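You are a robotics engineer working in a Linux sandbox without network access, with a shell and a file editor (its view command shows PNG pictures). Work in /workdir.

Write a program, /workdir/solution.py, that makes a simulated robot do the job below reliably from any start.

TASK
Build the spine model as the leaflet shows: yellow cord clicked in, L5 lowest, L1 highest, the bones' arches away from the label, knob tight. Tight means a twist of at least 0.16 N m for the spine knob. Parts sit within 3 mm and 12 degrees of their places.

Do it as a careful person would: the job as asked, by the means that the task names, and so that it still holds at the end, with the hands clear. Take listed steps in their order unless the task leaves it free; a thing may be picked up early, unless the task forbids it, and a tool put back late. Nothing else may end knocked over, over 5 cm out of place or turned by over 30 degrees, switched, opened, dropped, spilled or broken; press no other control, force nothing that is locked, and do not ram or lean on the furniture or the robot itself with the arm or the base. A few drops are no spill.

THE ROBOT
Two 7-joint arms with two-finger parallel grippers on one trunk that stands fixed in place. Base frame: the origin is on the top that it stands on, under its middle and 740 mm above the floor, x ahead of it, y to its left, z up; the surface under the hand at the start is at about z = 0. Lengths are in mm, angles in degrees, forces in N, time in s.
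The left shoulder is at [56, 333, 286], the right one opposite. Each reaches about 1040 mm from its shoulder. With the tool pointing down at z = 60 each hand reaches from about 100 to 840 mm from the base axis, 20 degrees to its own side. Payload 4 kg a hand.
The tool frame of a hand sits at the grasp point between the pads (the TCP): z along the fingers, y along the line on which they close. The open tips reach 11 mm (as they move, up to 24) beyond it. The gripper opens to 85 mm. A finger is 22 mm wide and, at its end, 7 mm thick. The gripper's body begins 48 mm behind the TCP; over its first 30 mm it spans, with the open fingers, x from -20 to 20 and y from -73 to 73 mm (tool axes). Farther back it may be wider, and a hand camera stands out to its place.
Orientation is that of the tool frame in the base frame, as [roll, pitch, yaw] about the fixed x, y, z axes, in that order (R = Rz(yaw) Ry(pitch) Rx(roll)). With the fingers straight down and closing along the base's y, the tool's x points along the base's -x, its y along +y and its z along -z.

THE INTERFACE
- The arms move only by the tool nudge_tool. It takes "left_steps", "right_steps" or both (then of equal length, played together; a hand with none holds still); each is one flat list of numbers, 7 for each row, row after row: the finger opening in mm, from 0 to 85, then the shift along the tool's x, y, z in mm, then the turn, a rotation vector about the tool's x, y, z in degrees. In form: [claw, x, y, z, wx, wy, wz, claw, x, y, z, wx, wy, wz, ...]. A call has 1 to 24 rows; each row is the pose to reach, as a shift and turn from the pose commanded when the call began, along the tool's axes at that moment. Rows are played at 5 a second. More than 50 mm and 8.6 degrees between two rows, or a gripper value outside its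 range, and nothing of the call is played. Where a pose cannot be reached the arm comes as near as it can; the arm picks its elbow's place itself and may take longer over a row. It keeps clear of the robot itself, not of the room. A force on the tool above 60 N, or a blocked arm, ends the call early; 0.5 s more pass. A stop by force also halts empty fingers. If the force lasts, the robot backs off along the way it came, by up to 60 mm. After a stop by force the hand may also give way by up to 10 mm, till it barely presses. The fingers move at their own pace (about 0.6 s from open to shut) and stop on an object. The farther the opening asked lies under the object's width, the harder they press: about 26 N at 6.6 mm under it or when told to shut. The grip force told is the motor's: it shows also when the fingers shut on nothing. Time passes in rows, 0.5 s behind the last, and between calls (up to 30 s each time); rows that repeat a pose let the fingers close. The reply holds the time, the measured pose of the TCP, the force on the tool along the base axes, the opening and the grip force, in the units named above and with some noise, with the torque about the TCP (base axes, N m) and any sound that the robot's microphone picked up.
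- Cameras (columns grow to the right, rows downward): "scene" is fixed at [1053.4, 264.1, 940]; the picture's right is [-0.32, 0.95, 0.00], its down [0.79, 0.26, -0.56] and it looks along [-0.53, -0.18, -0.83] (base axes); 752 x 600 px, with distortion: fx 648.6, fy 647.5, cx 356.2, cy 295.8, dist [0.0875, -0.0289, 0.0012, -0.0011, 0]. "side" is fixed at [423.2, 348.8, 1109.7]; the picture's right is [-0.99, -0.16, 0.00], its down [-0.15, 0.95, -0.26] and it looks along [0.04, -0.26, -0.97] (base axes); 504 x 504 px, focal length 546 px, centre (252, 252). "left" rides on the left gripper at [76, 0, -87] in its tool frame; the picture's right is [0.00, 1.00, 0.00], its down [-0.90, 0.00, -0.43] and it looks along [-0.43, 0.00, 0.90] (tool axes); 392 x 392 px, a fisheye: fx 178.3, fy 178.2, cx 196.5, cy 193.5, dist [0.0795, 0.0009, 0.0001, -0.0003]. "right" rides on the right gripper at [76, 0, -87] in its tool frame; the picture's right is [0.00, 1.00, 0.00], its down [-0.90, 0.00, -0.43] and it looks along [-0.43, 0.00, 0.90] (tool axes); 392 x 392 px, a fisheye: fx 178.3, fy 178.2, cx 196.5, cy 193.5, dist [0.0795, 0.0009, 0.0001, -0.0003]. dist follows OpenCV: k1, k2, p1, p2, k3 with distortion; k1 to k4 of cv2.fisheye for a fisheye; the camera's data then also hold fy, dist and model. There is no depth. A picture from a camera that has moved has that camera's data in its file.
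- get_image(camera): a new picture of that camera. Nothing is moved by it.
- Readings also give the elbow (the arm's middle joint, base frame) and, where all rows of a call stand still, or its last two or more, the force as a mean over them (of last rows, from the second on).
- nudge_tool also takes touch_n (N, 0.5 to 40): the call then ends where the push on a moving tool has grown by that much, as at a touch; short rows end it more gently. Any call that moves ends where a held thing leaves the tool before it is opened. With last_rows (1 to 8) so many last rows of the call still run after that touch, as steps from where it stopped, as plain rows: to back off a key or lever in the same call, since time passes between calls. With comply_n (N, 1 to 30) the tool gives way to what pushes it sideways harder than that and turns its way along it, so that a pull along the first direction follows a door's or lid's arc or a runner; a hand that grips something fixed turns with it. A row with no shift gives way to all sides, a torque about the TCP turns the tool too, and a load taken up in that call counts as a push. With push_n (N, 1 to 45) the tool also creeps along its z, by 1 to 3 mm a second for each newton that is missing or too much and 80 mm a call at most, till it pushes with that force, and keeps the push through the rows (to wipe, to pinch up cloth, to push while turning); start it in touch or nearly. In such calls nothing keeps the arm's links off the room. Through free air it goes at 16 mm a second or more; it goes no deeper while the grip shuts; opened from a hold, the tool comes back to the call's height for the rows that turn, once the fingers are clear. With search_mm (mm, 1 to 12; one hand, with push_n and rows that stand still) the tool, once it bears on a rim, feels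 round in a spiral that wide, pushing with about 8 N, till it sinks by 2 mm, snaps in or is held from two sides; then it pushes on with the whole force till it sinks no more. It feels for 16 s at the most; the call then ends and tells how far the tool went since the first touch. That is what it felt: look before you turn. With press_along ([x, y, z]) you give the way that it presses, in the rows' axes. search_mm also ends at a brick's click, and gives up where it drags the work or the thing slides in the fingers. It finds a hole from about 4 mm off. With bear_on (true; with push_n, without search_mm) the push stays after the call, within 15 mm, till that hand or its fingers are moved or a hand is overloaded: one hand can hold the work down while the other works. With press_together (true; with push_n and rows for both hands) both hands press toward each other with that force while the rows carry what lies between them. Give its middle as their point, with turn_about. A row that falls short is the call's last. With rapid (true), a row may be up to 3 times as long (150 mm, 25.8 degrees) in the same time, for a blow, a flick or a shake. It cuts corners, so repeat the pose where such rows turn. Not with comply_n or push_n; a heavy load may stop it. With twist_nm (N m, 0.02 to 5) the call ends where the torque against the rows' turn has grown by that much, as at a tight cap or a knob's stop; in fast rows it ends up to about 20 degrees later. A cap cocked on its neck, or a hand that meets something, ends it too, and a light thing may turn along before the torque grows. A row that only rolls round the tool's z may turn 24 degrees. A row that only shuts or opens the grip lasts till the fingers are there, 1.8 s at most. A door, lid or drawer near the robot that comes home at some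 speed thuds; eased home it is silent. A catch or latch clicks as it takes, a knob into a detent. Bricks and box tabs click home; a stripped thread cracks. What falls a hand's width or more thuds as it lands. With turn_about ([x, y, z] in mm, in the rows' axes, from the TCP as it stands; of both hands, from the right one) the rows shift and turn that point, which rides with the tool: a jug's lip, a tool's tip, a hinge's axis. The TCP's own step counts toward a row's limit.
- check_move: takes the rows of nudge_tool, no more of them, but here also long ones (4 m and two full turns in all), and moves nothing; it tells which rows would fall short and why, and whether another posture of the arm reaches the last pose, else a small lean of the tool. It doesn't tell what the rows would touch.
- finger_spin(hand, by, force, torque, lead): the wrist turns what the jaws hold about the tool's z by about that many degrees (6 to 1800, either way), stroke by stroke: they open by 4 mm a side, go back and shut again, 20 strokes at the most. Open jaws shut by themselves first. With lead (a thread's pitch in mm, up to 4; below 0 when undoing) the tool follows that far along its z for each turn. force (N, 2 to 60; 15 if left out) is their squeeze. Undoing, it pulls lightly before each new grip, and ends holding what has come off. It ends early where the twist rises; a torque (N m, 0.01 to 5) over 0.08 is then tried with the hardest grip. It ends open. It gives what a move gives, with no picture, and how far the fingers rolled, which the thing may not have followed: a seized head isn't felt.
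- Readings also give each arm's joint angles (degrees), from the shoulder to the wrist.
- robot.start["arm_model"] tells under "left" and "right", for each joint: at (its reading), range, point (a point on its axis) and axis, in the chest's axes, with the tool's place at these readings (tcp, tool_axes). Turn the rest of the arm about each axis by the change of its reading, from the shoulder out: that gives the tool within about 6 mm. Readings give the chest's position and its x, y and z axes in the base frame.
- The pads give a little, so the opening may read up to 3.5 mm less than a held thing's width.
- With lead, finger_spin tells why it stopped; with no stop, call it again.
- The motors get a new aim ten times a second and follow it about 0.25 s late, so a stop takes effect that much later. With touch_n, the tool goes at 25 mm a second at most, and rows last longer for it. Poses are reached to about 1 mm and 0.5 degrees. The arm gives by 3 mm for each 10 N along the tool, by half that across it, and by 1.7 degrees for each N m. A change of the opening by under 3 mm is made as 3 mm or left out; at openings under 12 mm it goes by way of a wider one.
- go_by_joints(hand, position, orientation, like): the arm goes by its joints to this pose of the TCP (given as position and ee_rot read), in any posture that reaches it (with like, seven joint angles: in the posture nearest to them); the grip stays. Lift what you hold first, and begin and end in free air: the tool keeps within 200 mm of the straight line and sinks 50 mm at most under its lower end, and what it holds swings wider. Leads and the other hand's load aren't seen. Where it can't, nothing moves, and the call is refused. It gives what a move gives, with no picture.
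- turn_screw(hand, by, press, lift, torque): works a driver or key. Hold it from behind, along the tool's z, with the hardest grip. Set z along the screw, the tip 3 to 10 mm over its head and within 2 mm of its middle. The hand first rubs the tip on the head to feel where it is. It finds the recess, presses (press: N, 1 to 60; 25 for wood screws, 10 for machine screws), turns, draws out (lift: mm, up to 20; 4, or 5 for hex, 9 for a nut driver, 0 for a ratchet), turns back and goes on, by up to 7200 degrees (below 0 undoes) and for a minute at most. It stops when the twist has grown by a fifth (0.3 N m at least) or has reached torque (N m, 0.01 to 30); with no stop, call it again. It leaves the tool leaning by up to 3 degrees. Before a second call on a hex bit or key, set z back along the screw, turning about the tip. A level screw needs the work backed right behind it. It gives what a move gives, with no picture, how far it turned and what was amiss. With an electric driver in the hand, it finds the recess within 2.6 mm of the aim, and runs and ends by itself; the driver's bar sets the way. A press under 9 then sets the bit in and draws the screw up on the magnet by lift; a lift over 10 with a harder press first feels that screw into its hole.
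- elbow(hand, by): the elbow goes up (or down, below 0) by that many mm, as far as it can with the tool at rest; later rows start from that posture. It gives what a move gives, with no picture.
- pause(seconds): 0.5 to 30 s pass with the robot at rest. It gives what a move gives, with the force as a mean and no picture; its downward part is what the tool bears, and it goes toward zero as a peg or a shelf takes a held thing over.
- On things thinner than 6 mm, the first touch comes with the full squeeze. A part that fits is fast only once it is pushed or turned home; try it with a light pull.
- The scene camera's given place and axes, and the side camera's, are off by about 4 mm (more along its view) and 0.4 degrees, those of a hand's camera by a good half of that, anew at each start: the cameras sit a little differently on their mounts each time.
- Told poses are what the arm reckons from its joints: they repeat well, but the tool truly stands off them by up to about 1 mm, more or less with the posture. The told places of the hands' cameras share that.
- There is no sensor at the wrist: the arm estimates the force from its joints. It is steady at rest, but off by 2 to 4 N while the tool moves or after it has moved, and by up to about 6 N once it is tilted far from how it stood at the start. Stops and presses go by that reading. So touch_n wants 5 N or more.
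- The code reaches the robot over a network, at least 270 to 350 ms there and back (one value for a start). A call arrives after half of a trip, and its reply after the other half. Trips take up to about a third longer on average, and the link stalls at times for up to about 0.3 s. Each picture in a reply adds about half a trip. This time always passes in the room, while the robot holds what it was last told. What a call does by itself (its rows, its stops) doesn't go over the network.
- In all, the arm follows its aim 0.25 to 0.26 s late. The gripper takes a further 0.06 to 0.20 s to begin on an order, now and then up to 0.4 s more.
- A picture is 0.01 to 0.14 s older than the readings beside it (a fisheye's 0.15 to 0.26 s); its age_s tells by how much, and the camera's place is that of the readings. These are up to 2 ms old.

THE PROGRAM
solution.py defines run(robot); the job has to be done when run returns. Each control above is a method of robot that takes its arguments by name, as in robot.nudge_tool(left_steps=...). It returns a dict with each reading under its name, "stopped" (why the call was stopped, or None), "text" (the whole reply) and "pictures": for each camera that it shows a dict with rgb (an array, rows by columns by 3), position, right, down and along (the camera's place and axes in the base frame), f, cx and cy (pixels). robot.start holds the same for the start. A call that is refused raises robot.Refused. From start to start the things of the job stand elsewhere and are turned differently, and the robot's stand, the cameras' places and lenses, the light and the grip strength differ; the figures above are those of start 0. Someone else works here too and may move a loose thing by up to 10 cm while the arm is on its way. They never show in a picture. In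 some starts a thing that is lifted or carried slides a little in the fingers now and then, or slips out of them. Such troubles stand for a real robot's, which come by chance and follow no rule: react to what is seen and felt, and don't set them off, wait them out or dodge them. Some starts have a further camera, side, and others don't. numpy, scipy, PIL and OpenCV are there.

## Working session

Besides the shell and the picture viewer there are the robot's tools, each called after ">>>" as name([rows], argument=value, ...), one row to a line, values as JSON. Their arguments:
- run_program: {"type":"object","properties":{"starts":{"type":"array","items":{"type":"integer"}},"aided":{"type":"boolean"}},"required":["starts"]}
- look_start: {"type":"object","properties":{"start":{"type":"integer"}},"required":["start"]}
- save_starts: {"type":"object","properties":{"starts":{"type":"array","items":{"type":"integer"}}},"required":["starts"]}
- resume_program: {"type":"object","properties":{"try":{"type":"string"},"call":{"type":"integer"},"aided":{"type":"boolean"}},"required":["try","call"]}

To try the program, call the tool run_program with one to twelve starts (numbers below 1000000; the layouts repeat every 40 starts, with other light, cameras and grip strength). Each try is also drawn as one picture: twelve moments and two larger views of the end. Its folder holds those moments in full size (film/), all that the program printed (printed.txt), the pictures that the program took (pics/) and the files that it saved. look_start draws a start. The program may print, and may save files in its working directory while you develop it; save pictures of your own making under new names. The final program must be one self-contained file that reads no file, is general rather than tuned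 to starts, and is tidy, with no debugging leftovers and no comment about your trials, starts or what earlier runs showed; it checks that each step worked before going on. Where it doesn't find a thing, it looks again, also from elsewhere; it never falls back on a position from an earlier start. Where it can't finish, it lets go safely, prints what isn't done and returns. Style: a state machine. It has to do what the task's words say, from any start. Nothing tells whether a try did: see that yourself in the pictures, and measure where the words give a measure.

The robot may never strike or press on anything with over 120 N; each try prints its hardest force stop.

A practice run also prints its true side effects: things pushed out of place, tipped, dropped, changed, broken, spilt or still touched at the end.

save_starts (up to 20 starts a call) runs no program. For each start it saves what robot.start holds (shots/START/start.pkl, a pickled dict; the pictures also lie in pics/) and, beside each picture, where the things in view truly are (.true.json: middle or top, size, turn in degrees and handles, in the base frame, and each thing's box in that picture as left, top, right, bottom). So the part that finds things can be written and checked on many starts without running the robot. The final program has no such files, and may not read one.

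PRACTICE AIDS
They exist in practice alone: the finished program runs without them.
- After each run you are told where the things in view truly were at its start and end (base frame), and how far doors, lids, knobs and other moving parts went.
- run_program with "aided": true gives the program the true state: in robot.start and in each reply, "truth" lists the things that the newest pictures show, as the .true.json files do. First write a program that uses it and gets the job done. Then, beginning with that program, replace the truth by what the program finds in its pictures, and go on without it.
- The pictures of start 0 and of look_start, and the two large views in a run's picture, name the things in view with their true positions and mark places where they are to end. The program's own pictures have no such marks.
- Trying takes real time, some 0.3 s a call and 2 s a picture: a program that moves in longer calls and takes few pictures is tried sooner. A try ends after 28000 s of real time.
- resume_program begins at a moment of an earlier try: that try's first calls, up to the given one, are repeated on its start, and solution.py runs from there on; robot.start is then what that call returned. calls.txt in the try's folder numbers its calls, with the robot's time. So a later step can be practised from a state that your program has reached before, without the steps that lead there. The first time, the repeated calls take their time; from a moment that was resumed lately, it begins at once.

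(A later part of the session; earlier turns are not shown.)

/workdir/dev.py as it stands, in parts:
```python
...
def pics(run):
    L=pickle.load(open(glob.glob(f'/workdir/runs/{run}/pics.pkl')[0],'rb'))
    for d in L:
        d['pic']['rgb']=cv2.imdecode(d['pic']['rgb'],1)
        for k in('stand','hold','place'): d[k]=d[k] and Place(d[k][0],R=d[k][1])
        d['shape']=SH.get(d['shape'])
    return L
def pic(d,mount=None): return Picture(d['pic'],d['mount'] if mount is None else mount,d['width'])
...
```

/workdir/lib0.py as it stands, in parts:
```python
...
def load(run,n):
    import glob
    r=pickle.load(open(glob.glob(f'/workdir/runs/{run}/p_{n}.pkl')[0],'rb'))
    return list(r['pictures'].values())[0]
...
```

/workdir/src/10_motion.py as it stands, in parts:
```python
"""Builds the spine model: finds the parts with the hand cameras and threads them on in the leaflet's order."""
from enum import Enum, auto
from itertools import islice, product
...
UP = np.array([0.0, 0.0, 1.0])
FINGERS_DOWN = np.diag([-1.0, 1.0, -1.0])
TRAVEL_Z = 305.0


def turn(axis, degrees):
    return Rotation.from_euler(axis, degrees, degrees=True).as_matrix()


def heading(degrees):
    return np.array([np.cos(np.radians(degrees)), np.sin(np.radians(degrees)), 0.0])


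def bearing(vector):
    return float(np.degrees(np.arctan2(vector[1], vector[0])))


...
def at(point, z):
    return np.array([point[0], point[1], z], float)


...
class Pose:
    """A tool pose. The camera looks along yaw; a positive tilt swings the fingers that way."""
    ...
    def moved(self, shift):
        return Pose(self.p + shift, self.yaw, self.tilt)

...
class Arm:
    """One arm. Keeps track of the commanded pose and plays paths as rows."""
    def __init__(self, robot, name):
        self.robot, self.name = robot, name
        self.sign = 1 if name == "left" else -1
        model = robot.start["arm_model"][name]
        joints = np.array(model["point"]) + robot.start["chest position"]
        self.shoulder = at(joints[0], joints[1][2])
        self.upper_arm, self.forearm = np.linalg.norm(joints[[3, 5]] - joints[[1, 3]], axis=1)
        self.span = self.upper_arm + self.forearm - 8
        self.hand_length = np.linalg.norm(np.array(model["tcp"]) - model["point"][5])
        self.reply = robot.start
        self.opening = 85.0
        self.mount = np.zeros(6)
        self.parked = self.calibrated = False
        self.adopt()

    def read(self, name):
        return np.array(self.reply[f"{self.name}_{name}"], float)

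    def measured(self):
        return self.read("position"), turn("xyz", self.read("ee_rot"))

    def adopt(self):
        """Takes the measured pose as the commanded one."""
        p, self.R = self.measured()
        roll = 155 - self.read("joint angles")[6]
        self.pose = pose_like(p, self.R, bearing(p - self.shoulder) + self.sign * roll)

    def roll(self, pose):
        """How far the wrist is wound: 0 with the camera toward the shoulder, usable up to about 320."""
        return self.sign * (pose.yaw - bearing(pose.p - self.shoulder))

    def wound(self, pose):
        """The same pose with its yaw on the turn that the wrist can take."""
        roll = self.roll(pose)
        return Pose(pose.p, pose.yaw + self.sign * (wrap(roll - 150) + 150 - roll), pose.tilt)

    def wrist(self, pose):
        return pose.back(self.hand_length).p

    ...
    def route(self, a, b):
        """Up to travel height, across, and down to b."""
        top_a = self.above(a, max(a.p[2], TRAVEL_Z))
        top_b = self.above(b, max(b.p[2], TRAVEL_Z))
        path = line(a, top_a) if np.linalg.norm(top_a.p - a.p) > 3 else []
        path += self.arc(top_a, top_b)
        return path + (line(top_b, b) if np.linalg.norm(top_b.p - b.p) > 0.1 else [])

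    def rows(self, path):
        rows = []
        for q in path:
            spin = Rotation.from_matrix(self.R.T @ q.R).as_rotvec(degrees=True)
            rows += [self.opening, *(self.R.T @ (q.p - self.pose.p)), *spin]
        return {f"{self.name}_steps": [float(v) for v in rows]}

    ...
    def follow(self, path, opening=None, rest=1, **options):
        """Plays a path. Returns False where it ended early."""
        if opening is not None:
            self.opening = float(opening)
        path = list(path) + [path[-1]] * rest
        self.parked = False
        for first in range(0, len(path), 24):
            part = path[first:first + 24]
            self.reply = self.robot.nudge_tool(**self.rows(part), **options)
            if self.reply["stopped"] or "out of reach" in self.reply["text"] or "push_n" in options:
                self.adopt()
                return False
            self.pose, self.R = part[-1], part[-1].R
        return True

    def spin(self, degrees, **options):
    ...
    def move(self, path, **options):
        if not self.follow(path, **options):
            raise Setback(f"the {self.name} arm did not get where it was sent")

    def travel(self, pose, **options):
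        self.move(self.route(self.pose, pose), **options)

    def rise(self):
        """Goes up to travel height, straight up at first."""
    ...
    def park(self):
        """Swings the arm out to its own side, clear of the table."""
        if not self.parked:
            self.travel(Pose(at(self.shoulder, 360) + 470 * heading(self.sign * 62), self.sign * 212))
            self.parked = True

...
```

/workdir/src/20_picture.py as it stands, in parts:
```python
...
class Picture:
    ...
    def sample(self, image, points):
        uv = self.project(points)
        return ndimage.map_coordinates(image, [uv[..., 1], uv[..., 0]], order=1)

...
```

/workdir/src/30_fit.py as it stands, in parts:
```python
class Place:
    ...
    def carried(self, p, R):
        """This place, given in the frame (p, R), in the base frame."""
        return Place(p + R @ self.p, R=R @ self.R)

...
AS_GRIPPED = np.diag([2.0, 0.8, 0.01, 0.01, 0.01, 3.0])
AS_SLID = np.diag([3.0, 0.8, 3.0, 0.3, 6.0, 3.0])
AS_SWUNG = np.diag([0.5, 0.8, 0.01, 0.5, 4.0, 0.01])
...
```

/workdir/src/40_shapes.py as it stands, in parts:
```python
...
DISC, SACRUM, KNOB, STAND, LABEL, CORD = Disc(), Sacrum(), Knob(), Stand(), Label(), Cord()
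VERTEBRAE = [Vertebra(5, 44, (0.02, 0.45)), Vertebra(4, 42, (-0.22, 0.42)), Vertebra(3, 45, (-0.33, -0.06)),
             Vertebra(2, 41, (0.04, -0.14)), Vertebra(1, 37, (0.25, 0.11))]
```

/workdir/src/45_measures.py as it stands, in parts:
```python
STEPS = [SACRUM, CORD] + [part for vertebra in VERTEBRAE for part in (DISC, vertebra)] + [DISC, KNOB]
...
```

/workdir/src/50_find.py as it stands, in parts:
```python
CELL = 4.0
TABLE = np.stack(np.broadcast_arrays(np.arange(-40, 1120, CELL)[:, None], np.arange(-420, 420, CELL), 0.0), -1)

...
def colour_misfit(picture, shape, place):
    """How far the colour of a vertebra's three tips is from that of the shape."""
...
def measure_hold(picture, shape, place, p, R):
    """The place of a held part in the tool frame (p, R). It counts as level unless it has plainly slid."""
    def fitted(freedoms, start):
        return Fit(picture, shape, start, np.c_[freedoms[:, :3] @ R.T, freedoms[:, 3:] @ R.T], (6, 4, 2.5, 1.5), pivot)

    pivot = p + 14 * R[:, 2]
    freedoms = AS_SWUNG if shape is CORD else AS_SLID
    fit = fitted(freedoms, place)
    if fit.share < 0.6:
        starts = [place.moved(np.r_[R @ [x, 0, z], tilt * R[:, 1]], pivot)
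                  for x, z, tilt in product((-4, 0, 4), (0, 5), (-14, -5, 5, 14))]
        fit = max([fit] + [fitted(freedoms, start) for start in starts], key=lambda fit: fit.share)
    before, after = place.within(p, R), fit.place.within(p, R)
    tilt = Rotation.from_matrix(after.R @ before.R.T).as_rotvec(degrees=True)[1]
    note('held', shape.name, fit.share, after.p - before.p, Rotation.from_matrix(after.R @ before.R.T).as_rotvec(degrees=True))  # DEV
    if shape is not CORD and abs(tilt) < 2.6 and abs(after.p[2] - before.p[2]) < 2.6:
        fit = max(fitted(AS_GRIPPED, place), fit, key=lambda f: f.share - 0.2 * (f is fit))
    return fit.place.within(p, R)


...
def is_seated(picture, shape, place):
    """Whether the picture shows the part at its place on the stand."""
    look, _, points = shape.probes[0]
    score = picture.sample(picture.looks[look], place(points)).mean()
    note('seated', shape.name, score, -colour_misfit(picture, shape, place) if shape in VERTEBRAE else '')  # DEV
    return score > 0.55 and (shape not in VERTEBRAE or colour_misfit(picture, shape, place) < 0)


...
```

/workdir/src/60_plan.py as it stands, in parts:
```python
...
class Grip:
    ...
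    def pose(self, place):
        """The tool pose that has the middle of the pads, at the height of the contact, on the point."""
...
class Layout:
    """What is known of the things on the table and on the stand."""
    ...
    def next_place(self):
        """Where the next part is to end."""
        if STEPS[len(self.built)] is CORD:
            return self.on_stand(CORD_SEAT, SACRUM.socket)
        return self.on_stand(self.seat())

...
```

View /workdir/v/m.png

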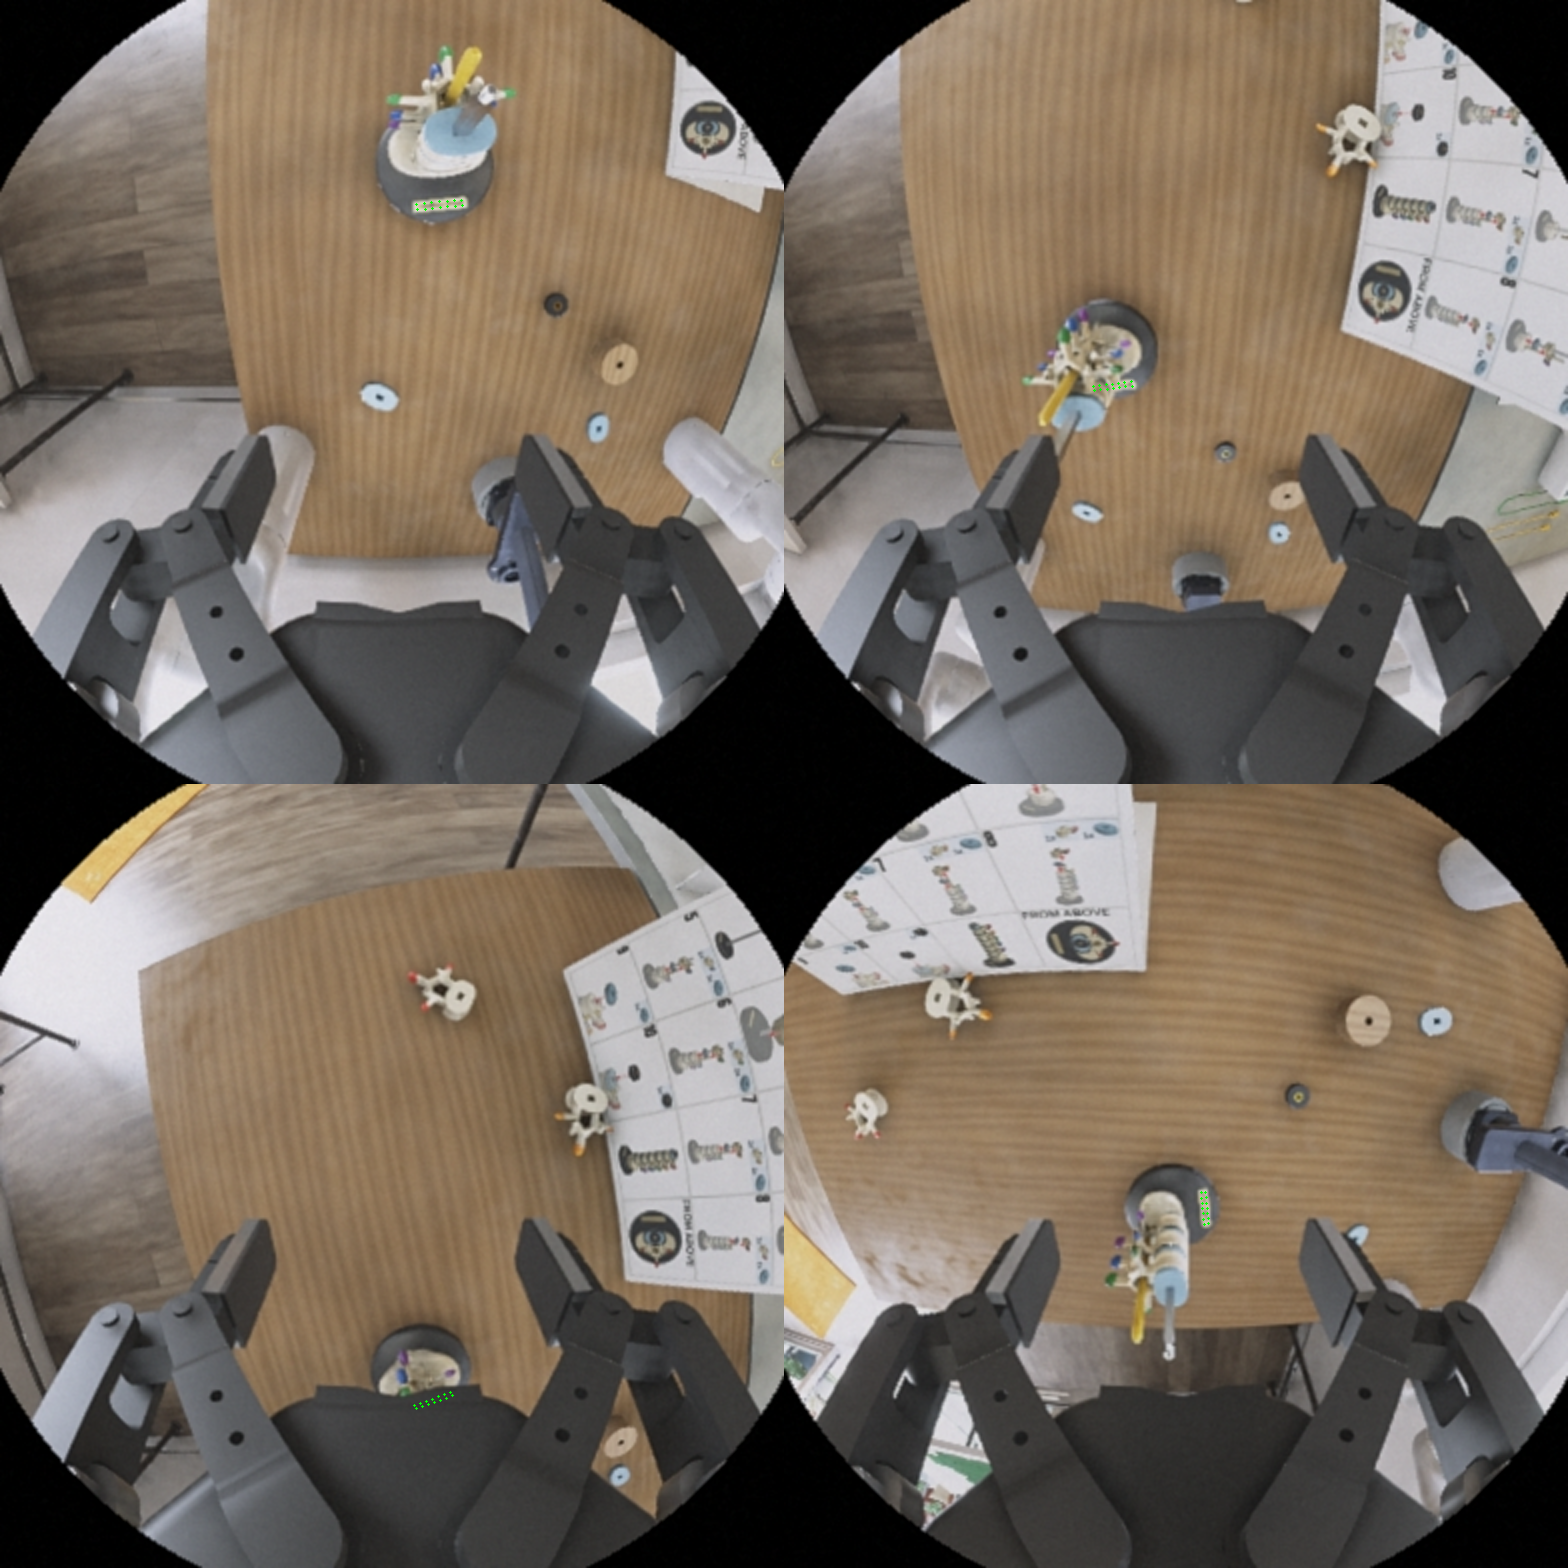

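```bash
cd /workdir; sed -n 150,186p runs/018_start1/log.txt | cut -c1-300; grep -rh "finger_spin\|spin" runs/0*/printed.txt | cut -c1-420 | sort | uniq | head -30
```

```text
745 p77   rejected disc right True 188 0 True 255.6
745 p77   cannot 24 right hand would fall short: row 18, 19, 20, 21, 22, 23, 24 (row 18: joint 6 at its end (1 is at the shoulder); short by 15.0 mm and 318.0 degrees; another posture of the arm reaches the last pose)
745 p77   rejected disc right True 180 15 True 263.4
745 p77   cannot 24 right hand would fall short: row 17, 18, 19, 20, 21, 22, 23, 24 (row 17: joint 6 at its end (1 is at the shoulder); short by 16.0 mm and 332.0 degrees; another posture of the arm reaches the last pose)
745 p77   rejected disc right True 172 15 True 271.4
745 p77   cannot 24 right hand would fall short: row 18, 19, 20, 21, 22, 23, 24 (row 18: joint 6 at its end (1 is at the shoulder); short by 16.0 mm and 315.0 degrees; another posture of the arm reaches the last pose)
745 p77   rejected disc right True 188 15 True 255.4
745 p77 plan disc right fetch [0.00 0.00 5.00] 0 -35 [165.6 317.9 26.3] 83.1 [237.4 299.2 71.3] 83.1 0 3
757 p79 near disc [2.76 -0.49 0.00] -3.94 1.00
762 p79 grip disc 32.8 [0.02 0.56 0.23]
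772 p79 down [232.2 300.4 0.19] -8.72
774 p79 plan disc right  [0.00 0.00 5.00] 270.0 0.00 [232.2 300.4 22.4] 173.4 [445.8 23.8 277.4] 35.8 4 26
782 p81 near disc [-0.38 0.34 0.00] -1.28 0.98
788 p81 grip disc 48.8 [-0.27 0.50 -0.18]
797 p82 stand [445.5 23.9 0.00] 0.53 [446.0 24.0 0.00] -83.4 1.00
797 p82 held disc 0.90 [-1.73 0.25 0.94] [0.02 -0.44 -0.35]
802 p82 stud disc (0 0) [-0.08 0.46 232.3] [0.90 0.20 -0.30]
804 p82 rod (0 0 0) [0.18 -0.47 221.3] 221.5 [-0.10 -1.20 -0.20]
809 p83 seated disc 1.00 
809 p83 plan knob right  [0.00 0.00 8.00] 0.00 0.00 [322.0 116.1 25.7] 59.6 [446.0 24.0 280.7] 180.0 4 27
816 p85 near knob [0.63 0.67 0.00] 0.00 0.96
821 p85 grip knob 29.6 [0.13 0.45 0.23]
831 p86 stand [446.9 24.1 0.00] 0.44 [445.5 23.9 0.00] -84.6 0.45
831 p86 held knob 0.89 [-5.17 0.22 6.11] [-0.06 -2.50 -0.12]
836 p86 stud knob (0 0) [-0.25 -0.16 235.8] [-0.20 0.30 3.00]
885 p86 spin 550.0 the grip shut on nothing [445.9 25.5 283.0] [-0.02 -0.08 0.07]
887 p86 spin 0.00 the jaws are shut, and hold nothing [445.9 25.5 283.0] [-0.02 -0.08 0.07]
889 p86 spin 0.00 the jaws are shut, and hold nothing [445.9 25.5 283.0] [-0.02 -0.08 0.05]
892 p86 spin 0.00 the jaws are shut, and hold nothing [445.9 25.5 283.0] [0.00 -0.05 0.04]
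894 p86 spin 0.00 the jaws are shut, and hold nothing [445.9 25.5 283.0] [-0.03 -0.08 0.06]
897 p86 spin 0.00 the jaws are shut, and hold nothing [445.9 25.5 283.0] [-0.02 -0.07 0.06]
899 p86 spin 0.00 the jaws are shut, and hold nothing [445.9 25.5 283.0] [-0.03 -0.07 0.03]
902 p86 spin 0.00 the jaws are shut, and hold nothing [445.9 25.5 283.0] [0.01 -0.07 0.05]
902 p86 SETBACK tighten the knob does not get tight
928 p91 stand [444.5 24.0 0.00] 0.62 [444.5 24.0 0.00] -81.6 0.30
928 p91 stand [444.5 24.0 0.00] 0.62 [444.4 25.0 0.00] 5.10 0.45
928 p91 stand [445.4 24.7 0.00] 0.58 [445.1 24.6 0.00] -83.0 1.00
    [('spine stand', [374.0, 121.0, 121.0], -82.0), ('spine knob', [374.0, 121.0, 238.0], -162.0)]
    [('spine stand', [374.0, 121.0, 121.0], -82.0), ('spine knob', [374.0, 121.0, 238.0], -166.0)]
    [('spine stand', [374.0, 121.0, 121.0], -82.0), ('spine knob', [374.0, 121.0, 238.0], -168.0)]
    [('spine stand', [374.0, 121.0, 121.0], -87.0), ('spine knob', [374.0, 121.0, 238.0], -173.0)]
    [('spine stand', [374.0, 122.0, 121.0], -91.0), ('spine knob', [374.0, 122.0, 238.0], -178.0)]
    [('spine stand', [374.0, 123.0, 121.0], -128.0), ('spine knob', [374.0, 123.0, 238.0], 145.0)]
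    [('spine stand', [374.0, 124.0, 121.0], -153.0), ('spine knob', [374.0, 124.0, 238.0], 120.0)]
   truth spinal disc [374.0, 121.0, 126.0] -85.0 0 [122.0, 131.0]
   truth spinal disc [374.0, 121.0, 283.0] 98.0 0 [278.0, 287.0]
   truth spinal disc [374.0, 122.0, 283.0] -82.0 0 [278.0, 288.0]
   truth spinal disc [375.0, 121.0, 61.0] 95.0 0 [56.0, 65.0]
   truth spinal disc [375.0, 121.0, 93.0] -77.0 0 [89.0, 98.0]
   truth spinal disc [375.0, 122.0, 282.0] -84.0 0 [277.0, 286.0]
   truth {'name': 'spinal disc', 'centre': [374.0, 120.0, 283.0], 'size': [49.0, 33.0, 9.0], 'yaw': 98.0, 'tilt': 1, 'foot_top_z': [278.0, 287.0]}
   truth {'name': 'spinal disc', 'centre': [374.0, 122.0, 188.0], 'size': [49.0, 33.0, 9.0], 'yaw': 98.0, 'tilt': 0, 'foot_top_z': [183.0, 192.0]}
   truth {'name': 'spinal disc', 'centre': [375.0, 121.0, 25.0], 'size': [49.0, 33.0, 9.0], 'yaw': 99.0, 'tilt': 0, 'foot_top_z': [20.0, 29.0]}
   truth {'name': 'spinal disc', 'centre': [444.0, -79.0, 283.0], 'size': [49.0, 33.0, 9.0], 'yaw': 148.0, 'tilt': 1, 'foot_top_z': [278.0, 288.0]}
end [('spine stand', [374.0, 121.0, 121.0], -82.0, 0), ('spine knob', [374.0, 121.0, 238.0], -162.0, 0)]
knob_h [('spine stand', [375.0, 121.0, 121.0], -82.0, 0), ('spine knob', [276.0, -28.0, 83.0], 161.0, 0)]
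knob_h0 [('spine stand', [375.0, 121.0, 121.0], -82.0, 0), ('spine knob', [276.0, -28.0, 8.0], 161.0, 0)]
knob_on [('spine stand', [375.0, 121.0, 121.0], -82.0, 0), ('spine knob', [375.0, 121.0, 244.0], -169.0, 0)]
knob_over [('spine stand', [375.0, 121.0, 121.0], -82.0, 0), ('spine knob', [374.0, 121.0, 262.0], -169.0, 1)]
knob_pre [('spine stand', [375.0, 121.0, 121.0], -82.0, 0), ('spine knob', [277.0, -28.0, 8.0], 160.0, 0)]
knob_side [('spine stand', [375.0, 121.0, 121.0], -82.0, 0), ('spine knob', [355.0, 156.0, 262.0], -169.0, 1)]
spun [('spine stand', [374.0, 121.0, 121.0], -82.0, 0), ('spine knob', [374.0, 121.0, 238.0], -162.0, 0)]
spun [('spine stand', [374.0, 121.0, 121.0], -82.0, 0), ('spine knob', [374.0, 121.0, 239.0], -6.0, 0)]
spun [('spine stand', [375.0, 121.0, 121.0], -82.0, 0), ('spine knob', [375.0, 121.0, 241.0], 62.0, 0)]
```

```bash
cd /workdir; cat > /tmp/a.py <<'EOF'
from dev import *
import os
class Rb: pass
def sw(arm):
    w=arm.wrist(arm.pose); e=arm.read('elbow'); a=(w-arm.shoulder)/np.linalg.norm(w-arm.shoulder)
    up=UP-a[2]*a; up/=np.linalg.norm(up); d=e-arm.shoulder
    return float(np.degrees(np.arctan2(d@np.cross(up,a),d@up)))*arm.sign
for s in sorted(int(x) for x in os.listdir('/workdir/shots'))[::2]:
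    rb=Rb(); rb.start=pickle.load(open(f'shots/{s}/start.pkl','rb'))
    o=[]
    for n in('left','right'):
        a=Arm(rb,n); o.append(f"{a.pose.p.round()} {a.read('joint angles').round().astype(int)} sw{sw(a):.0f} r{a.roll(a.pose):.0f}")
    print(s,*o)
EOF
python - < /tmp/a.py
```

```text
0 [428. 336. 276.] [-54  29 -79 100  30  76 149] sw38 r-1 [453. -77. 316.] [ 16  24 -26  77  10  82 138] sw14 r33
2 [476. 263. 267.] [139 -49  84  95  49  91 124] sw65 r9 [ 446. -112.  266.] [  6  24 -34  88  14  72 138] sw17 r29
4 [458. 292. 294.] [133 -47  80  95  46  94 127] sw65 r5 [452. -84. 262.] [ 16  25 -24  85  10  72 139] sw13 r32
6 [433. 154. 304.] [  2  18 -31  89   9  76 146] sw12 r25 [ 490. -236.  324.] [-26  30 -64  80  27  86 143] sw36 r12
8 [408. 211. 355.] [-36  27 -85  88  27  90 132] sw39 r19 [ 433. -156.  256.] [ -5  22 -41  95  15  69 140] sw18 r25
10 [414. 197. 304.] [ -1  12 -26  95   6  74 154] sw8 r20 [ 447. -106.  254.] [  9  25 -31  89  13  70 138] sw16 r30
12 [363.  98. 345.] [ 19  11 -22  88   4  82 138] sw7 r37 [ 420. -186.  339.] [-20  18 -57  87  16  83 142] sw22 r22
14 [502. 208. 286.] [-17  30 -53  82  24  80 143] sw30 r15 [ 440. -135.  330.] [  0  20 -40  82  13  82 140] sw18 r27
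16 [468. 277. 290.] [-34  27 -63  91  24  78 149] sw30 r7 [ 424. -178.  328.] [-12  17 -47  88  12  80 145] sw17 r23
18 [449. 307. 278.] [-47  37 -84  96  37  82 138] sw48 r3 [452. -85. 339.] [ 18  23 -23  74   8  85 141] sw12 r32
20 [372. 270. 348.] [109 -18  79 100  18  84 148] sw27 r11 [452. -82. 312.] [ 18  23 -21  78   8  80 141] sw11 r32
22 [429. 166. 310.] [ -6  18 -40  89  12  77 144] sw15 r24 [ 488. -240.  271.] [-26  31 -60  88  27  77 143] sw32 r12
24 [504. 202. 251.] [-16  33 -52  86  26  74 141] sw31 r16 [ 493. -229.  268.] [-25  33 -62  87  30  78 140] sw36 r13
26 [429. 166. 326.] [ -1  16 -33  87   9  80 147] sw13 r24 [ 481. -252.  311.] [-32  34 -74  84  32  86 139] sw42 r11
28 [488. 240. 274.] [-24  29 -56  88  24  76 146] sw29 r12 [ 488. -240.  279.] [-26  30 -60  87  27  78 143] sw32 r12
30 [420. 187. 291.] [-11  17 -43  95  12  73 146] sw15 r22 [364. -93. 346.] [ 22  11 -19  87   4  82 138] sw6 r38
32 [493. 387. 255.] [  28   25   52   93  -21   72 -152] sw-23 r352 [ 481. -549.  284.] [  -2   27   40   81  -17   78 -137] sw-19 r332
34 [372. 270. 354.] [109 -18  79  99  18  85 148] sw27 r11 [536. -87. 266.] [ 11  36 -30  68  17  80 141] sw21 r27
36 [433. 157. 320.] [-16  24 -60  86  21  82 134] sw28 r25 [ 496. -224.  294.] [-24  32 -62  83  28  82 141] sw36 r14
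38 [439. 138. 255.] [  0  23 -38  93  15  69 139] sw18 r27 [ 488. -238.  304.] [-27  31 -65  84  28  83 142] sw36 r12
41 [378. 261. 352.] [123 -33  72  98  31  93 128] sw51 r12 [ 446. -115.  319.] [  6  22 -34  81  12  81 140] sw16 r29
123 [460. 289. 318.] [-40  28 -71  88  26  83 148] sw35 r6 [ 431. -160.  258.] [ -4  21 -40  95  14  69 141] sw17 r25
205 [473. 432. 320.] [  29   24   65   86  -22   83 -144] sw-28 r346 [ 483. -545.  267.] [  -5   26   35   84  -15   75 -139] sw-16 r333
2007 [424. 179. 314.] [  1  14 -28  91   7  77 151] sw10 r22 [ 436. -146.  318.] [ -4  20 -42  86  13  80 141] sw18 r26
5008 [502. 282. 320.] [-29  28 -57  80  24  84 153] sw31 r6 [536. -93. 291.] [ 10  35 -33  66  19  84 140] sw23 r27
8020 [476. 420. 320.] [  32   25   67   87  -23   84 -144] sw-29 r348 [ 444. -119.  326.] [  4  22 -38  81  13  82 139] sw18 r29
20010 [453. 301. 327.] [-44  27 -74  88  26  84 149] sw35 r4 [ 442. -126.  292.] [  3  22 -37  86  13  76 139] sw17 r28
100012 [443. 122. 288.] [  5  22 -34  87  13  75 140] sw16 r28 [ 484. -247.  271.] [-30  34 -68  89  32  79 139] sw39 r11
500014 [422. 182. 281.] [ -8  17 -40  96  11  72 146] sw15 r22 [ 490. -236.  298.] [-26  32 -65  84  29  82 141] sw36 r12
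900016 [463. 286. 357.] [-38  25 -69  82  24  89 151] sw33 r6 [ 422. -181.  314.] [-13  17 -46  91  13  78 145] sw17 r22
```

```bash
cd /workdir; for r in 016_start0 018_start1 018_start3 018_start2; do tail -1 runs/$r/log.txt; wc -l runs/$r/calls.txt; grep -c check_move runs/$r/calls.txt;  grep -c get_image runs/$r/calls.txt; done; sed -n 100,150p runs/018_start1/calls.txt | cut -c1-150; nproc; free -g
```

```text
1238 p136 real 1969.0
674 runs/016_start0/calls.txt
79
137
1246 p148 real 2683.7
566 runs/018_start1/calls.txt
86
149
962 p126 real 1932.4
474 runs/018_start3/calls.txt
90
127
24 p-1 real 29.9
12 runs/018_start2/calls.txt
0
0
100 232.9 s nudge_tool
101 234.4 s nudge_tool
102 237.4 s nudge_tool
103 238.9 s nudge_tool
104 240.2 s nudge_tool
105 242.7 s nudge_tool
106 243.2 s check_move
107 243.8 s check_move
108 245.4 s nudge_tool
109 245.8 s get_image
110 248.5 s nudge_tool
111 248.9 s get_image
112 252.5 s nudge_tool
113 255.1 s nudge_tool
114 256.8 s nudge_tool
115 262.6 s nudge_tool
116 264.3 s nudge_tool
117 264.7 s get_image
118 266.4 s nudge_tool
119 269.8 s nudge_tool
120 274.2 s nudge_tool
121 275.7 s nudge_tool
122 277.6 s nudge_tool
123 279.1 s nudge_tool
124 279.5 s get_image
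125 280.3 s check_move
126 280.8 s check_move
127 285.9 s nudge_tool
128 286.3 s get_image
129 289.1 s nudge_tool
130 289.5 s get_image
131 293.1 s nudge_tool
132 294.8 s nudge_tool
133 296.4 s nudge_tool
134 302.2 s nudge_tool
135 304.1 s nudge_tool
136 304.4 s get_image
137 306.1 s nudge_tool
138 309.4 s nudge_tool
139 313.7 s nudge_tool
140 315.3 s nudge_tool
141 317.2 s nudge_tool
142 318.7 s nudge_tool
143 319.0 s get_image
144 325.2 s nudge_tool
145 326.6 s nudge_tool
146 327.0 s check_move
147 327.7 s check_move
148 328.4 s check_move
149 334.1 s nudge_tool
150 336.0 s nudge_tool
2
               total        used        free      shared  buff/cache   available
Mem:               3           0           3           0           0           3
Swap:              0           0           0
```

```bash
cd /workdir; cp -r src src_bak3; python - <<'EOF'
import re
def sub(f,a,b,n=1):
    s=open(f).read(); assert s.count(a)>=1,(f,a); open(f,'w').write(s.replace(a,b) if n==0 else s.replace(a,b,n))
f='src/10_motion.py'
sub(f,'from enum import Enum, auto','from contextlib import suppress\nfrom enum import Enum, auto')
sub(f,'TRAVEL_Z = 305.0','TRAVEL_Z = 305.0\nHIGH_Z = 380.0')
sub(f,'''        self.reply = robot.start
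''','''        self.parking = Pose(at(self.shoulder, HIGH_Z) + 470 * heading(self.sign * 62), self.sign * 212)
        self.reply = robot.start
''')
sub(f,'roll = 155 - self.read','roll = 165 - self.read')
sub(f,'''        rows = []
        for q in path:
            spin = Rotation.from_matrix(self.R.T @ q.R).as_rotvec(degrees=True)
            rows +=''','''        """The path as rows. Their rotation vectors run on past half a turn."""
        rows, spin = [], np.zeros(3)
        for q in path:
            short = Rotation.from_matrix(self.R.T @ q.R).as_rotvec(degrees=True)
            same = short * (1 + np.array([[0], [-360], [360]]) / (np.linalg.norm(short) + 1e-9))
            spin = same[np.argmin(np.linalg.norm(same - spin, axis=1))]
            rows +=''')
sub(f,'''            if self.reply["stopped"] or "out of reach" in self.reply["text"] or "push_n" in options:
                self.adopt()
                return False
            self.pose, self.R = part[-1], part[-1].R
        return True
''','''            if self.reply["stopped"] or "out of reach" in self.reply["text"]:
                self.adopt()
                return False
            self.pose, self.R = part[-1], part[-1].R
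        if not options:
            self.mend_drift()
        return True

    def mend_drift(self):
        """In free air the measured pose shows where the commanded one really is."""
        p, R = self.measured()
        if Rotation.from_matrix(self.R.T @ R).magnitude() > np.radians(0.9):
            note('  drift', self.name, p - self.pose.p, Rotation.from_matrix(self.R.T @ R).as_rotvec(degrees=True))  # DEV
            self.adopt()
        elif np.linalg.norm(p - self.pose.p) > 1.4:
            note('  drift', self.name, p - self.pose.p)  # DEV
            self.pose = self.pose.moved(p - self.pose.p)

    def unfold(self, pose):
        """Goes to a high pose by the joints, into the elbow-up posture that all paths reckon with."""
        pose = self.wound(pose)
        like = [-self.sign * bearing(pose.p - self.shoulder), 20, 0, 80, 0, 80, 180 - self.roll(pose)]
        self.reply = self.robot.go_by_joints(
            hand=self.name, position=pose.p.tolist(), like=like,
            orientation=Rotation.from_matrix(pose.R).as_euler("xyz", degrees=True).tolist())
        self.pose, self.R = pose, pose.R
        self.mend_drift()

    def raise_elbow(self):
        """Long rolls of the wrist swing the elbow aside; this brings it up again."""
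        way, elbow = self.wrist(self.pose) - self.shoulder, self.read("elbow") - self.shoulder
        side = np.cross(UP, way)
        if abs(elbow @ side) > 0.7 * (elbow @ np.cross(way, side)) / np.linalg.norm(way):
            with suppress(self.robot.Refused):
                self.reply = self.robot.elbow(hand=self.name, by=300)
''')
sub(f,'''        self.move(self.route(self.pose, pose), **options)
''','''        self.move(self.route(self.pose, pose), **options)
        self.raise_elbow()
''')
sub(f,'self.travel(Pose(at(self.shoulder, 360) + 470 * heading(self.sign * 62), self.sign * 212))','self.travel(self.parking)')

f='src/30_fit.py'
sub(f,'AS_SLID = np.diag([3.0, 0.8, 3.0, 0.3, 6.0, 3.0])','AS_SLID = np.diag([3.0, 0.8, 0.01, 0.3, 6.0, 3.0])')
f='src/50_find.py'
sub(f,'np.arange(-420, 420, CELL)','np.arange(-380, 381, CELL)')
sub(f,'''    freedoms = AS_SWUNG if shape is CORD else AS_SLID
    fit = fitted(freedoms, place)
    if fit.share < 0.6:
        starts = [place.moved(np.r_[R @ [x, 0, z], tilt * R[:, 1]], pivot)
                  for x, z, tilt in product((-4, 0, 4), (0, 5), (-14, -5, 5, 14))]
''','''    freedoms = {CORD: AS_SWUNG, KNOB: AS_GRIPPED}.get(shape, AS_SLID)
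    fit = fitted(freedoms, place)
    if fit.share < 0.6:
        starts = [place.moved(np.r_[x * R[:, 0], tilt * R[:, 1]], pivot)
                  for x, tilt in product((-6, -2, 2, 6), (0,) if shape is KNOB else (-14, -5, 5, 14))]
''')
sub(f,'if shape is not CORD and abs(tilt) < 2.6 and abs(after.p[2] - before.p[2]) < 2.6:','if freedoms is AS_SLID and abs(tilt) < 2.6:')
EOF
cat > /tmp/a.py <<'EOF'
from dev import *
import builtins
LOG=[]
def note(*a): LOG.append(a)
for r in ('018_start1','018_start3'):
    L=pics(r)
    for i,d in enumerate(L):
        if d['state'] in('thread','plug_in'):
            P=pic(d); p,R=d['pose']; LOG.clear()
            h=measure_hold(P,d['shape'],d['hold'].carried(p,R),p,R)
            a=LOG[-1]
            print(r[-1],i,a[1],round(a[2],2),a[3].round(1),a[4].round(1),'->',(h.p-d['hold'].p).round(1),Rotation.from_matrix(h.R@d['hold'].R.T).as_rotvec(degrees=True).round(1))
    # false seated margin
    for i,d in enumerate(L):
        if d['state']=='check':
            P=pic(d); lay=Layout(); lay.stand=d['stand']; o=[]
            for k in (d['built'],d['built']+1):
                if k>=len(STEPS): continue
                lay.built=STEPS[:k]; LOG.clear(); is_seated(P,STEPS[k],lay.next_place()); o.append([round(float(x),2) if not isinstance(x,str) else x for x in LOG[-1][1:]])
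            print('   seated/next',o)
EOF
python - < /tmp/a.py
```

```text
Traceback (most recent call last):
  File "<stdin>", line 11, in <module>
IndexError: list index out of range
```

```bash
cd /workdir; sed -i 's/^def note(\*a): LOG.append(a)/import dev; dev.note=lambda *a: LOG.append(a)/' /tmp/a.py; python - < /tmp/a.py
```

```text
1 14 sacrum 0.92 [-0.6  0.2 -0. ] [-0.2 -0.6 -0. ] -> [-0.3  0.1 -0. ] [-0.  -0.   0.2]
1 18 cord 1.0 [ 0.1 -0.1 -0. ] [ 0.2  0.  -0. ] -> [ 0.1 -0.1 -0. ] [ 0.2  0.  -0. ]
1 22 disc 0.98 [-0.3  0.5  0. ] [-0.1  2.4 -0.2] -> [-0.5  0.5  0. ] [-0.  0. -1.]
1 28 L5 0.98 [-0.8  0.2  0. ] [0.  0.3 0.2] -> [-0.8  0.2 -0. ] [-0.   0.   0.2]
1 32 disc 0.96 [-1.   0.4  0. ] [-0.   1.7 -0.6] -> [-1.1  0.4  0. ] [-0.   0.  -0.6]
1 43 L4 0.97 [ 0.3  0.2 -0. ] [ 0.  -0.8  0.1] -> [ 0.6  0.2 -0. ] [-0.  -0.   0.1]
1 47 disc 0.96 [-0.9  0.1  0. ] [-0.   2.  -0.2] -> [-1.   0.1  0. ] [ 0.   0.  -0.2]
1 51 L3 0.98 [-0.4  0.6 -0. ] [0.  0.7 0.3] -> [-0.6  0.6 -0. ] [0.  0.  0.2]
1 55 disc 0.9 [ 0.1  0.  -0. ] [-0.   2.2  0.4] -> [-0.1  0.   0. ] [-0.   0.   0.5]
1 66 L2 0.97 [ 0.3  0.2 -0. ] [-0.   0.7  1.4] -> [0.1 0.2 0. ] [-0.   0.   1.1]
1 70 disc 0.88 [-0.5  0.   0. ] [0.  2.7 1. ] -> [-0.5  0.   0. ] [0.  2.7 1. ]
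1 76 L1 0.95 [-0.1 -0.3 -0. ] [0.  1.3 0.9] -> [-0.5 -0.3 -0. ] [0.  0.  1.1]
1 82 disc 0.9 [-0.9  0.2  0. ] [ 0.   0.4 -0.3] -> [-1.   0.2  0. ] [ 0.   0.  -0.3]
1 86 knob 0.82 [0.3 0.1 0. ] [ 0.   0.  -4.5] -> [0.3 0.1 0. ] [ 0.   0.  -4.5]
   seated/next [['sacrum', 0.99, ''], ['cord', 0.0, '']]
   seated/next [['cord', 0.92, ''], ['disc', 0.0, '']]
   seated/next [['disc', 0.75, ''], ['L5', 0.63, -0.14]]
   seated/next [['L5', 0.98, 0.14], ['disc', 0.0, '']]
   seated/next [['disc', 0.88, ''], ['L4', 0.7, -0.15]]
   seated/next [['L4', 0.78, 0.37], ['disc', 0.0, '']]
   seated/next [['disc', 0.92, ''], ['L3', 0.76, -0.19]]
   seated/next [['L3', 0.93, 0.17], ['disc', 0.01, '']]
   seated/next [['disc', 0.88, ''], ['L2', 0.74, 0.09]]
   seated/next [['L2', 0.87, 0.36], ['disc', 0.0, '']]
   seated/next [['disc', 0.88, ''], ['L1', 0.83, -0.1]]
   seated/next [['L1', 1.0, 0.37], ['disc', 0.01, '']]
   seated/next [['disc', 1.0, ''], ['knob', 0.25, '']]
3 20 sacrum 0.9 [-1.3 -0.6 -0. ] [ 0.  -1.2  0.5] -> [-0.7 -0.6 -0. ] [-0.  -0.   0.4]
3 24 cord 1.0 [-1.4  0.6 -0. ] [-0.  -0.5 -0. ] -> [-1.4  0.6 -0. ] [-0.  -0.5 -0. ]
3 28 disc 0.9 [-0.9  0.6  0. ] [-0.   1.4  0.4] -> [-1.1  0.6  0. ] [-0.   0.   0.2]
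3 34 L5 1.0 [ 0.2 -0.2 -0. ] [-0.  -0.7 -0.1] -> [ 0.4 -0.2  0. ] [-0.  -0.  -0.1]
3 38 disc 0.94 [ 0.2 -0.6  0. ] [-0.   2.8 -0.6] -> [ 0.2 -0.6  0. ] [-0.   2.8 -0.6]
3 42 L4 1.0 [ 0.2 -0.2  0. ] [-0.   0.7 -0.3] -> [-0.  -0.2 -0. ] [-0.   0.  -0.3]
3 53 disc 0.98 [-0.4 -0.7 -0. ] [-0.   2.6 -0.1] -> [-0.4 -0.7 -0. ] [-0.   2.6 -0.1]
3 57 L3 1.0 [-2. -1.  0.] [-0.  -0.1 -0.8] -> [-1.9 -1.  -0. ] [-0.  -0.  -0.8]
3 61 disc 0.88 [-0.1 -0.4 -0. ] [-0.   4.1  0.2] -> [-0.1 -0.4 -0. ] [-0.   4.1  0.2]
3 65 L2 0.95 [-1.  -0.2  0. ] [-0.   0.1 -0.9] -> [-1.1 -0.2  0. ] [-0.   0.  -0.9]
   seated/next [['sacrum', 0.98, ''], ['cord', 0.0, '']]
   seated/next [['cord', 0.87, ''], ['disc', 0.0, '']]
   seated/next [['disc', 0.73, ''], ['L5', 0.53, -0.14]]
   seated/next [['L5', 1.0, 0.16], ['disc', 0.0, '']]
   seated/next [['disc', 0.91, ''], ['L4', 0.8, -0.12]]
   seated/next [['L4', 1.0, 0.21], ['disc', 0.0, '']]
   seated/next [['disc', 0.92, ''], ['L3', 0.81, -0.24]]
   seated/next [['L3', 1.0, 0.09], ['disc', 0.0, '']]
   seated/next [['disc', 0.93, ''], ['L2', 0.82, 0.13]]
   seated/next [['L2', 1.0, 0.21], ['disc', 0.0, '']]
```

```bash
cd /workdir; python - <<'EOF'
def sub(f,a,b,n=1):
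    s=open(f).read(); assert s.count(a)>=1,(f,a); open(f,'w').write(s.replace(a,b) if n==0 else s.replace(a,b,n))
f='src/50_find.py'
sub(f,'if freedoms is AS_SLID and abs(tilt) < 2.6:','if freedoms is AS_SLID and abs(tilt) < (5.5 if shape is DISC else 2.6):')
sub(f,'''    score = picture.sample(picture.looks[look], place(points)).mean()
    note('seated', shape.name, score, -colour_misfit(picture, shape, place) if shape in VERTEBRAE else '')  # DEV
    return score > 0.55 and (shape not in VERTEBRAE or colour_misfit(picture, shape, place) < 0)
''','''    image = picture.looks[look] * (1 - picture.looks["blue"] * (shape in VERTEBRAE))
    score = picture.sample(image, place(points)).mean()
    note('seated', shape.name, score, -colour_misfit(picture, shape, place) if shape in VERTEBRAE else '')  # DEV
    return score > 0.55 and (shape not in VERTEBRAE or colour_misfit(picture, shape, place) < 0)
''')
EOF
python - < /tmp/a.py | grep seated | grep "'L"
```

```text
   seated/next [['disc', 0.75, ''], ['L5', 0.25, -0.14]]
   seated/next [['L5', 0.98, 0.14], ['disc', 0.0, '']]
   seated/next [['disc', 0.88, ''], ['L4', 0.28, -0.15]]
   seated/next [['L4', 0.78, 0.37], ['disc', 0.0, '']]
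   seated/next [['disc', 0.92, ''], ['L3', 0.31, -0.19]]
   seated/next [['L3', 0.92, 0.17], ['disc', 0.01, '']]
   seated/next [['disc', 0.88, ''], ['L2', 0.45, 0.09]]
   seated/next [['L2', 0.87, 0.36], ['disc', 0.0, '']]
   seated/next [['disc', 0.88, ''], ['L1', 0.55, -0.1]]
   seated/next [['L1', 0.97, 0.37], ['disc', 0.01, '']]
   seated/next [['disc', 0.73, ''], ['L5', 0.17, -0.14]]
   seated/next [['L5', 1.0, 0.16], ['disc', 0.0, '']]
   seated/next [['disc', 0.91, ''], ['L4', 0.32, -0.12]]
   seated/next [['L4', 1.0, 0.21], ['disc', 0.0, '']]
   seated/next [['disc', 0.92, ''], ['L3', 0.36, -0.24]]
   seated/next [['L3', 1.0, 0.09], ['disc', 0.0, '']]
   seated/next [['disc', 0.93, ''], ['L2', 0.49, 0.13]]
   seated/next [['L2', 1.0, 0.21], ['disc', 0.0, '']]
```

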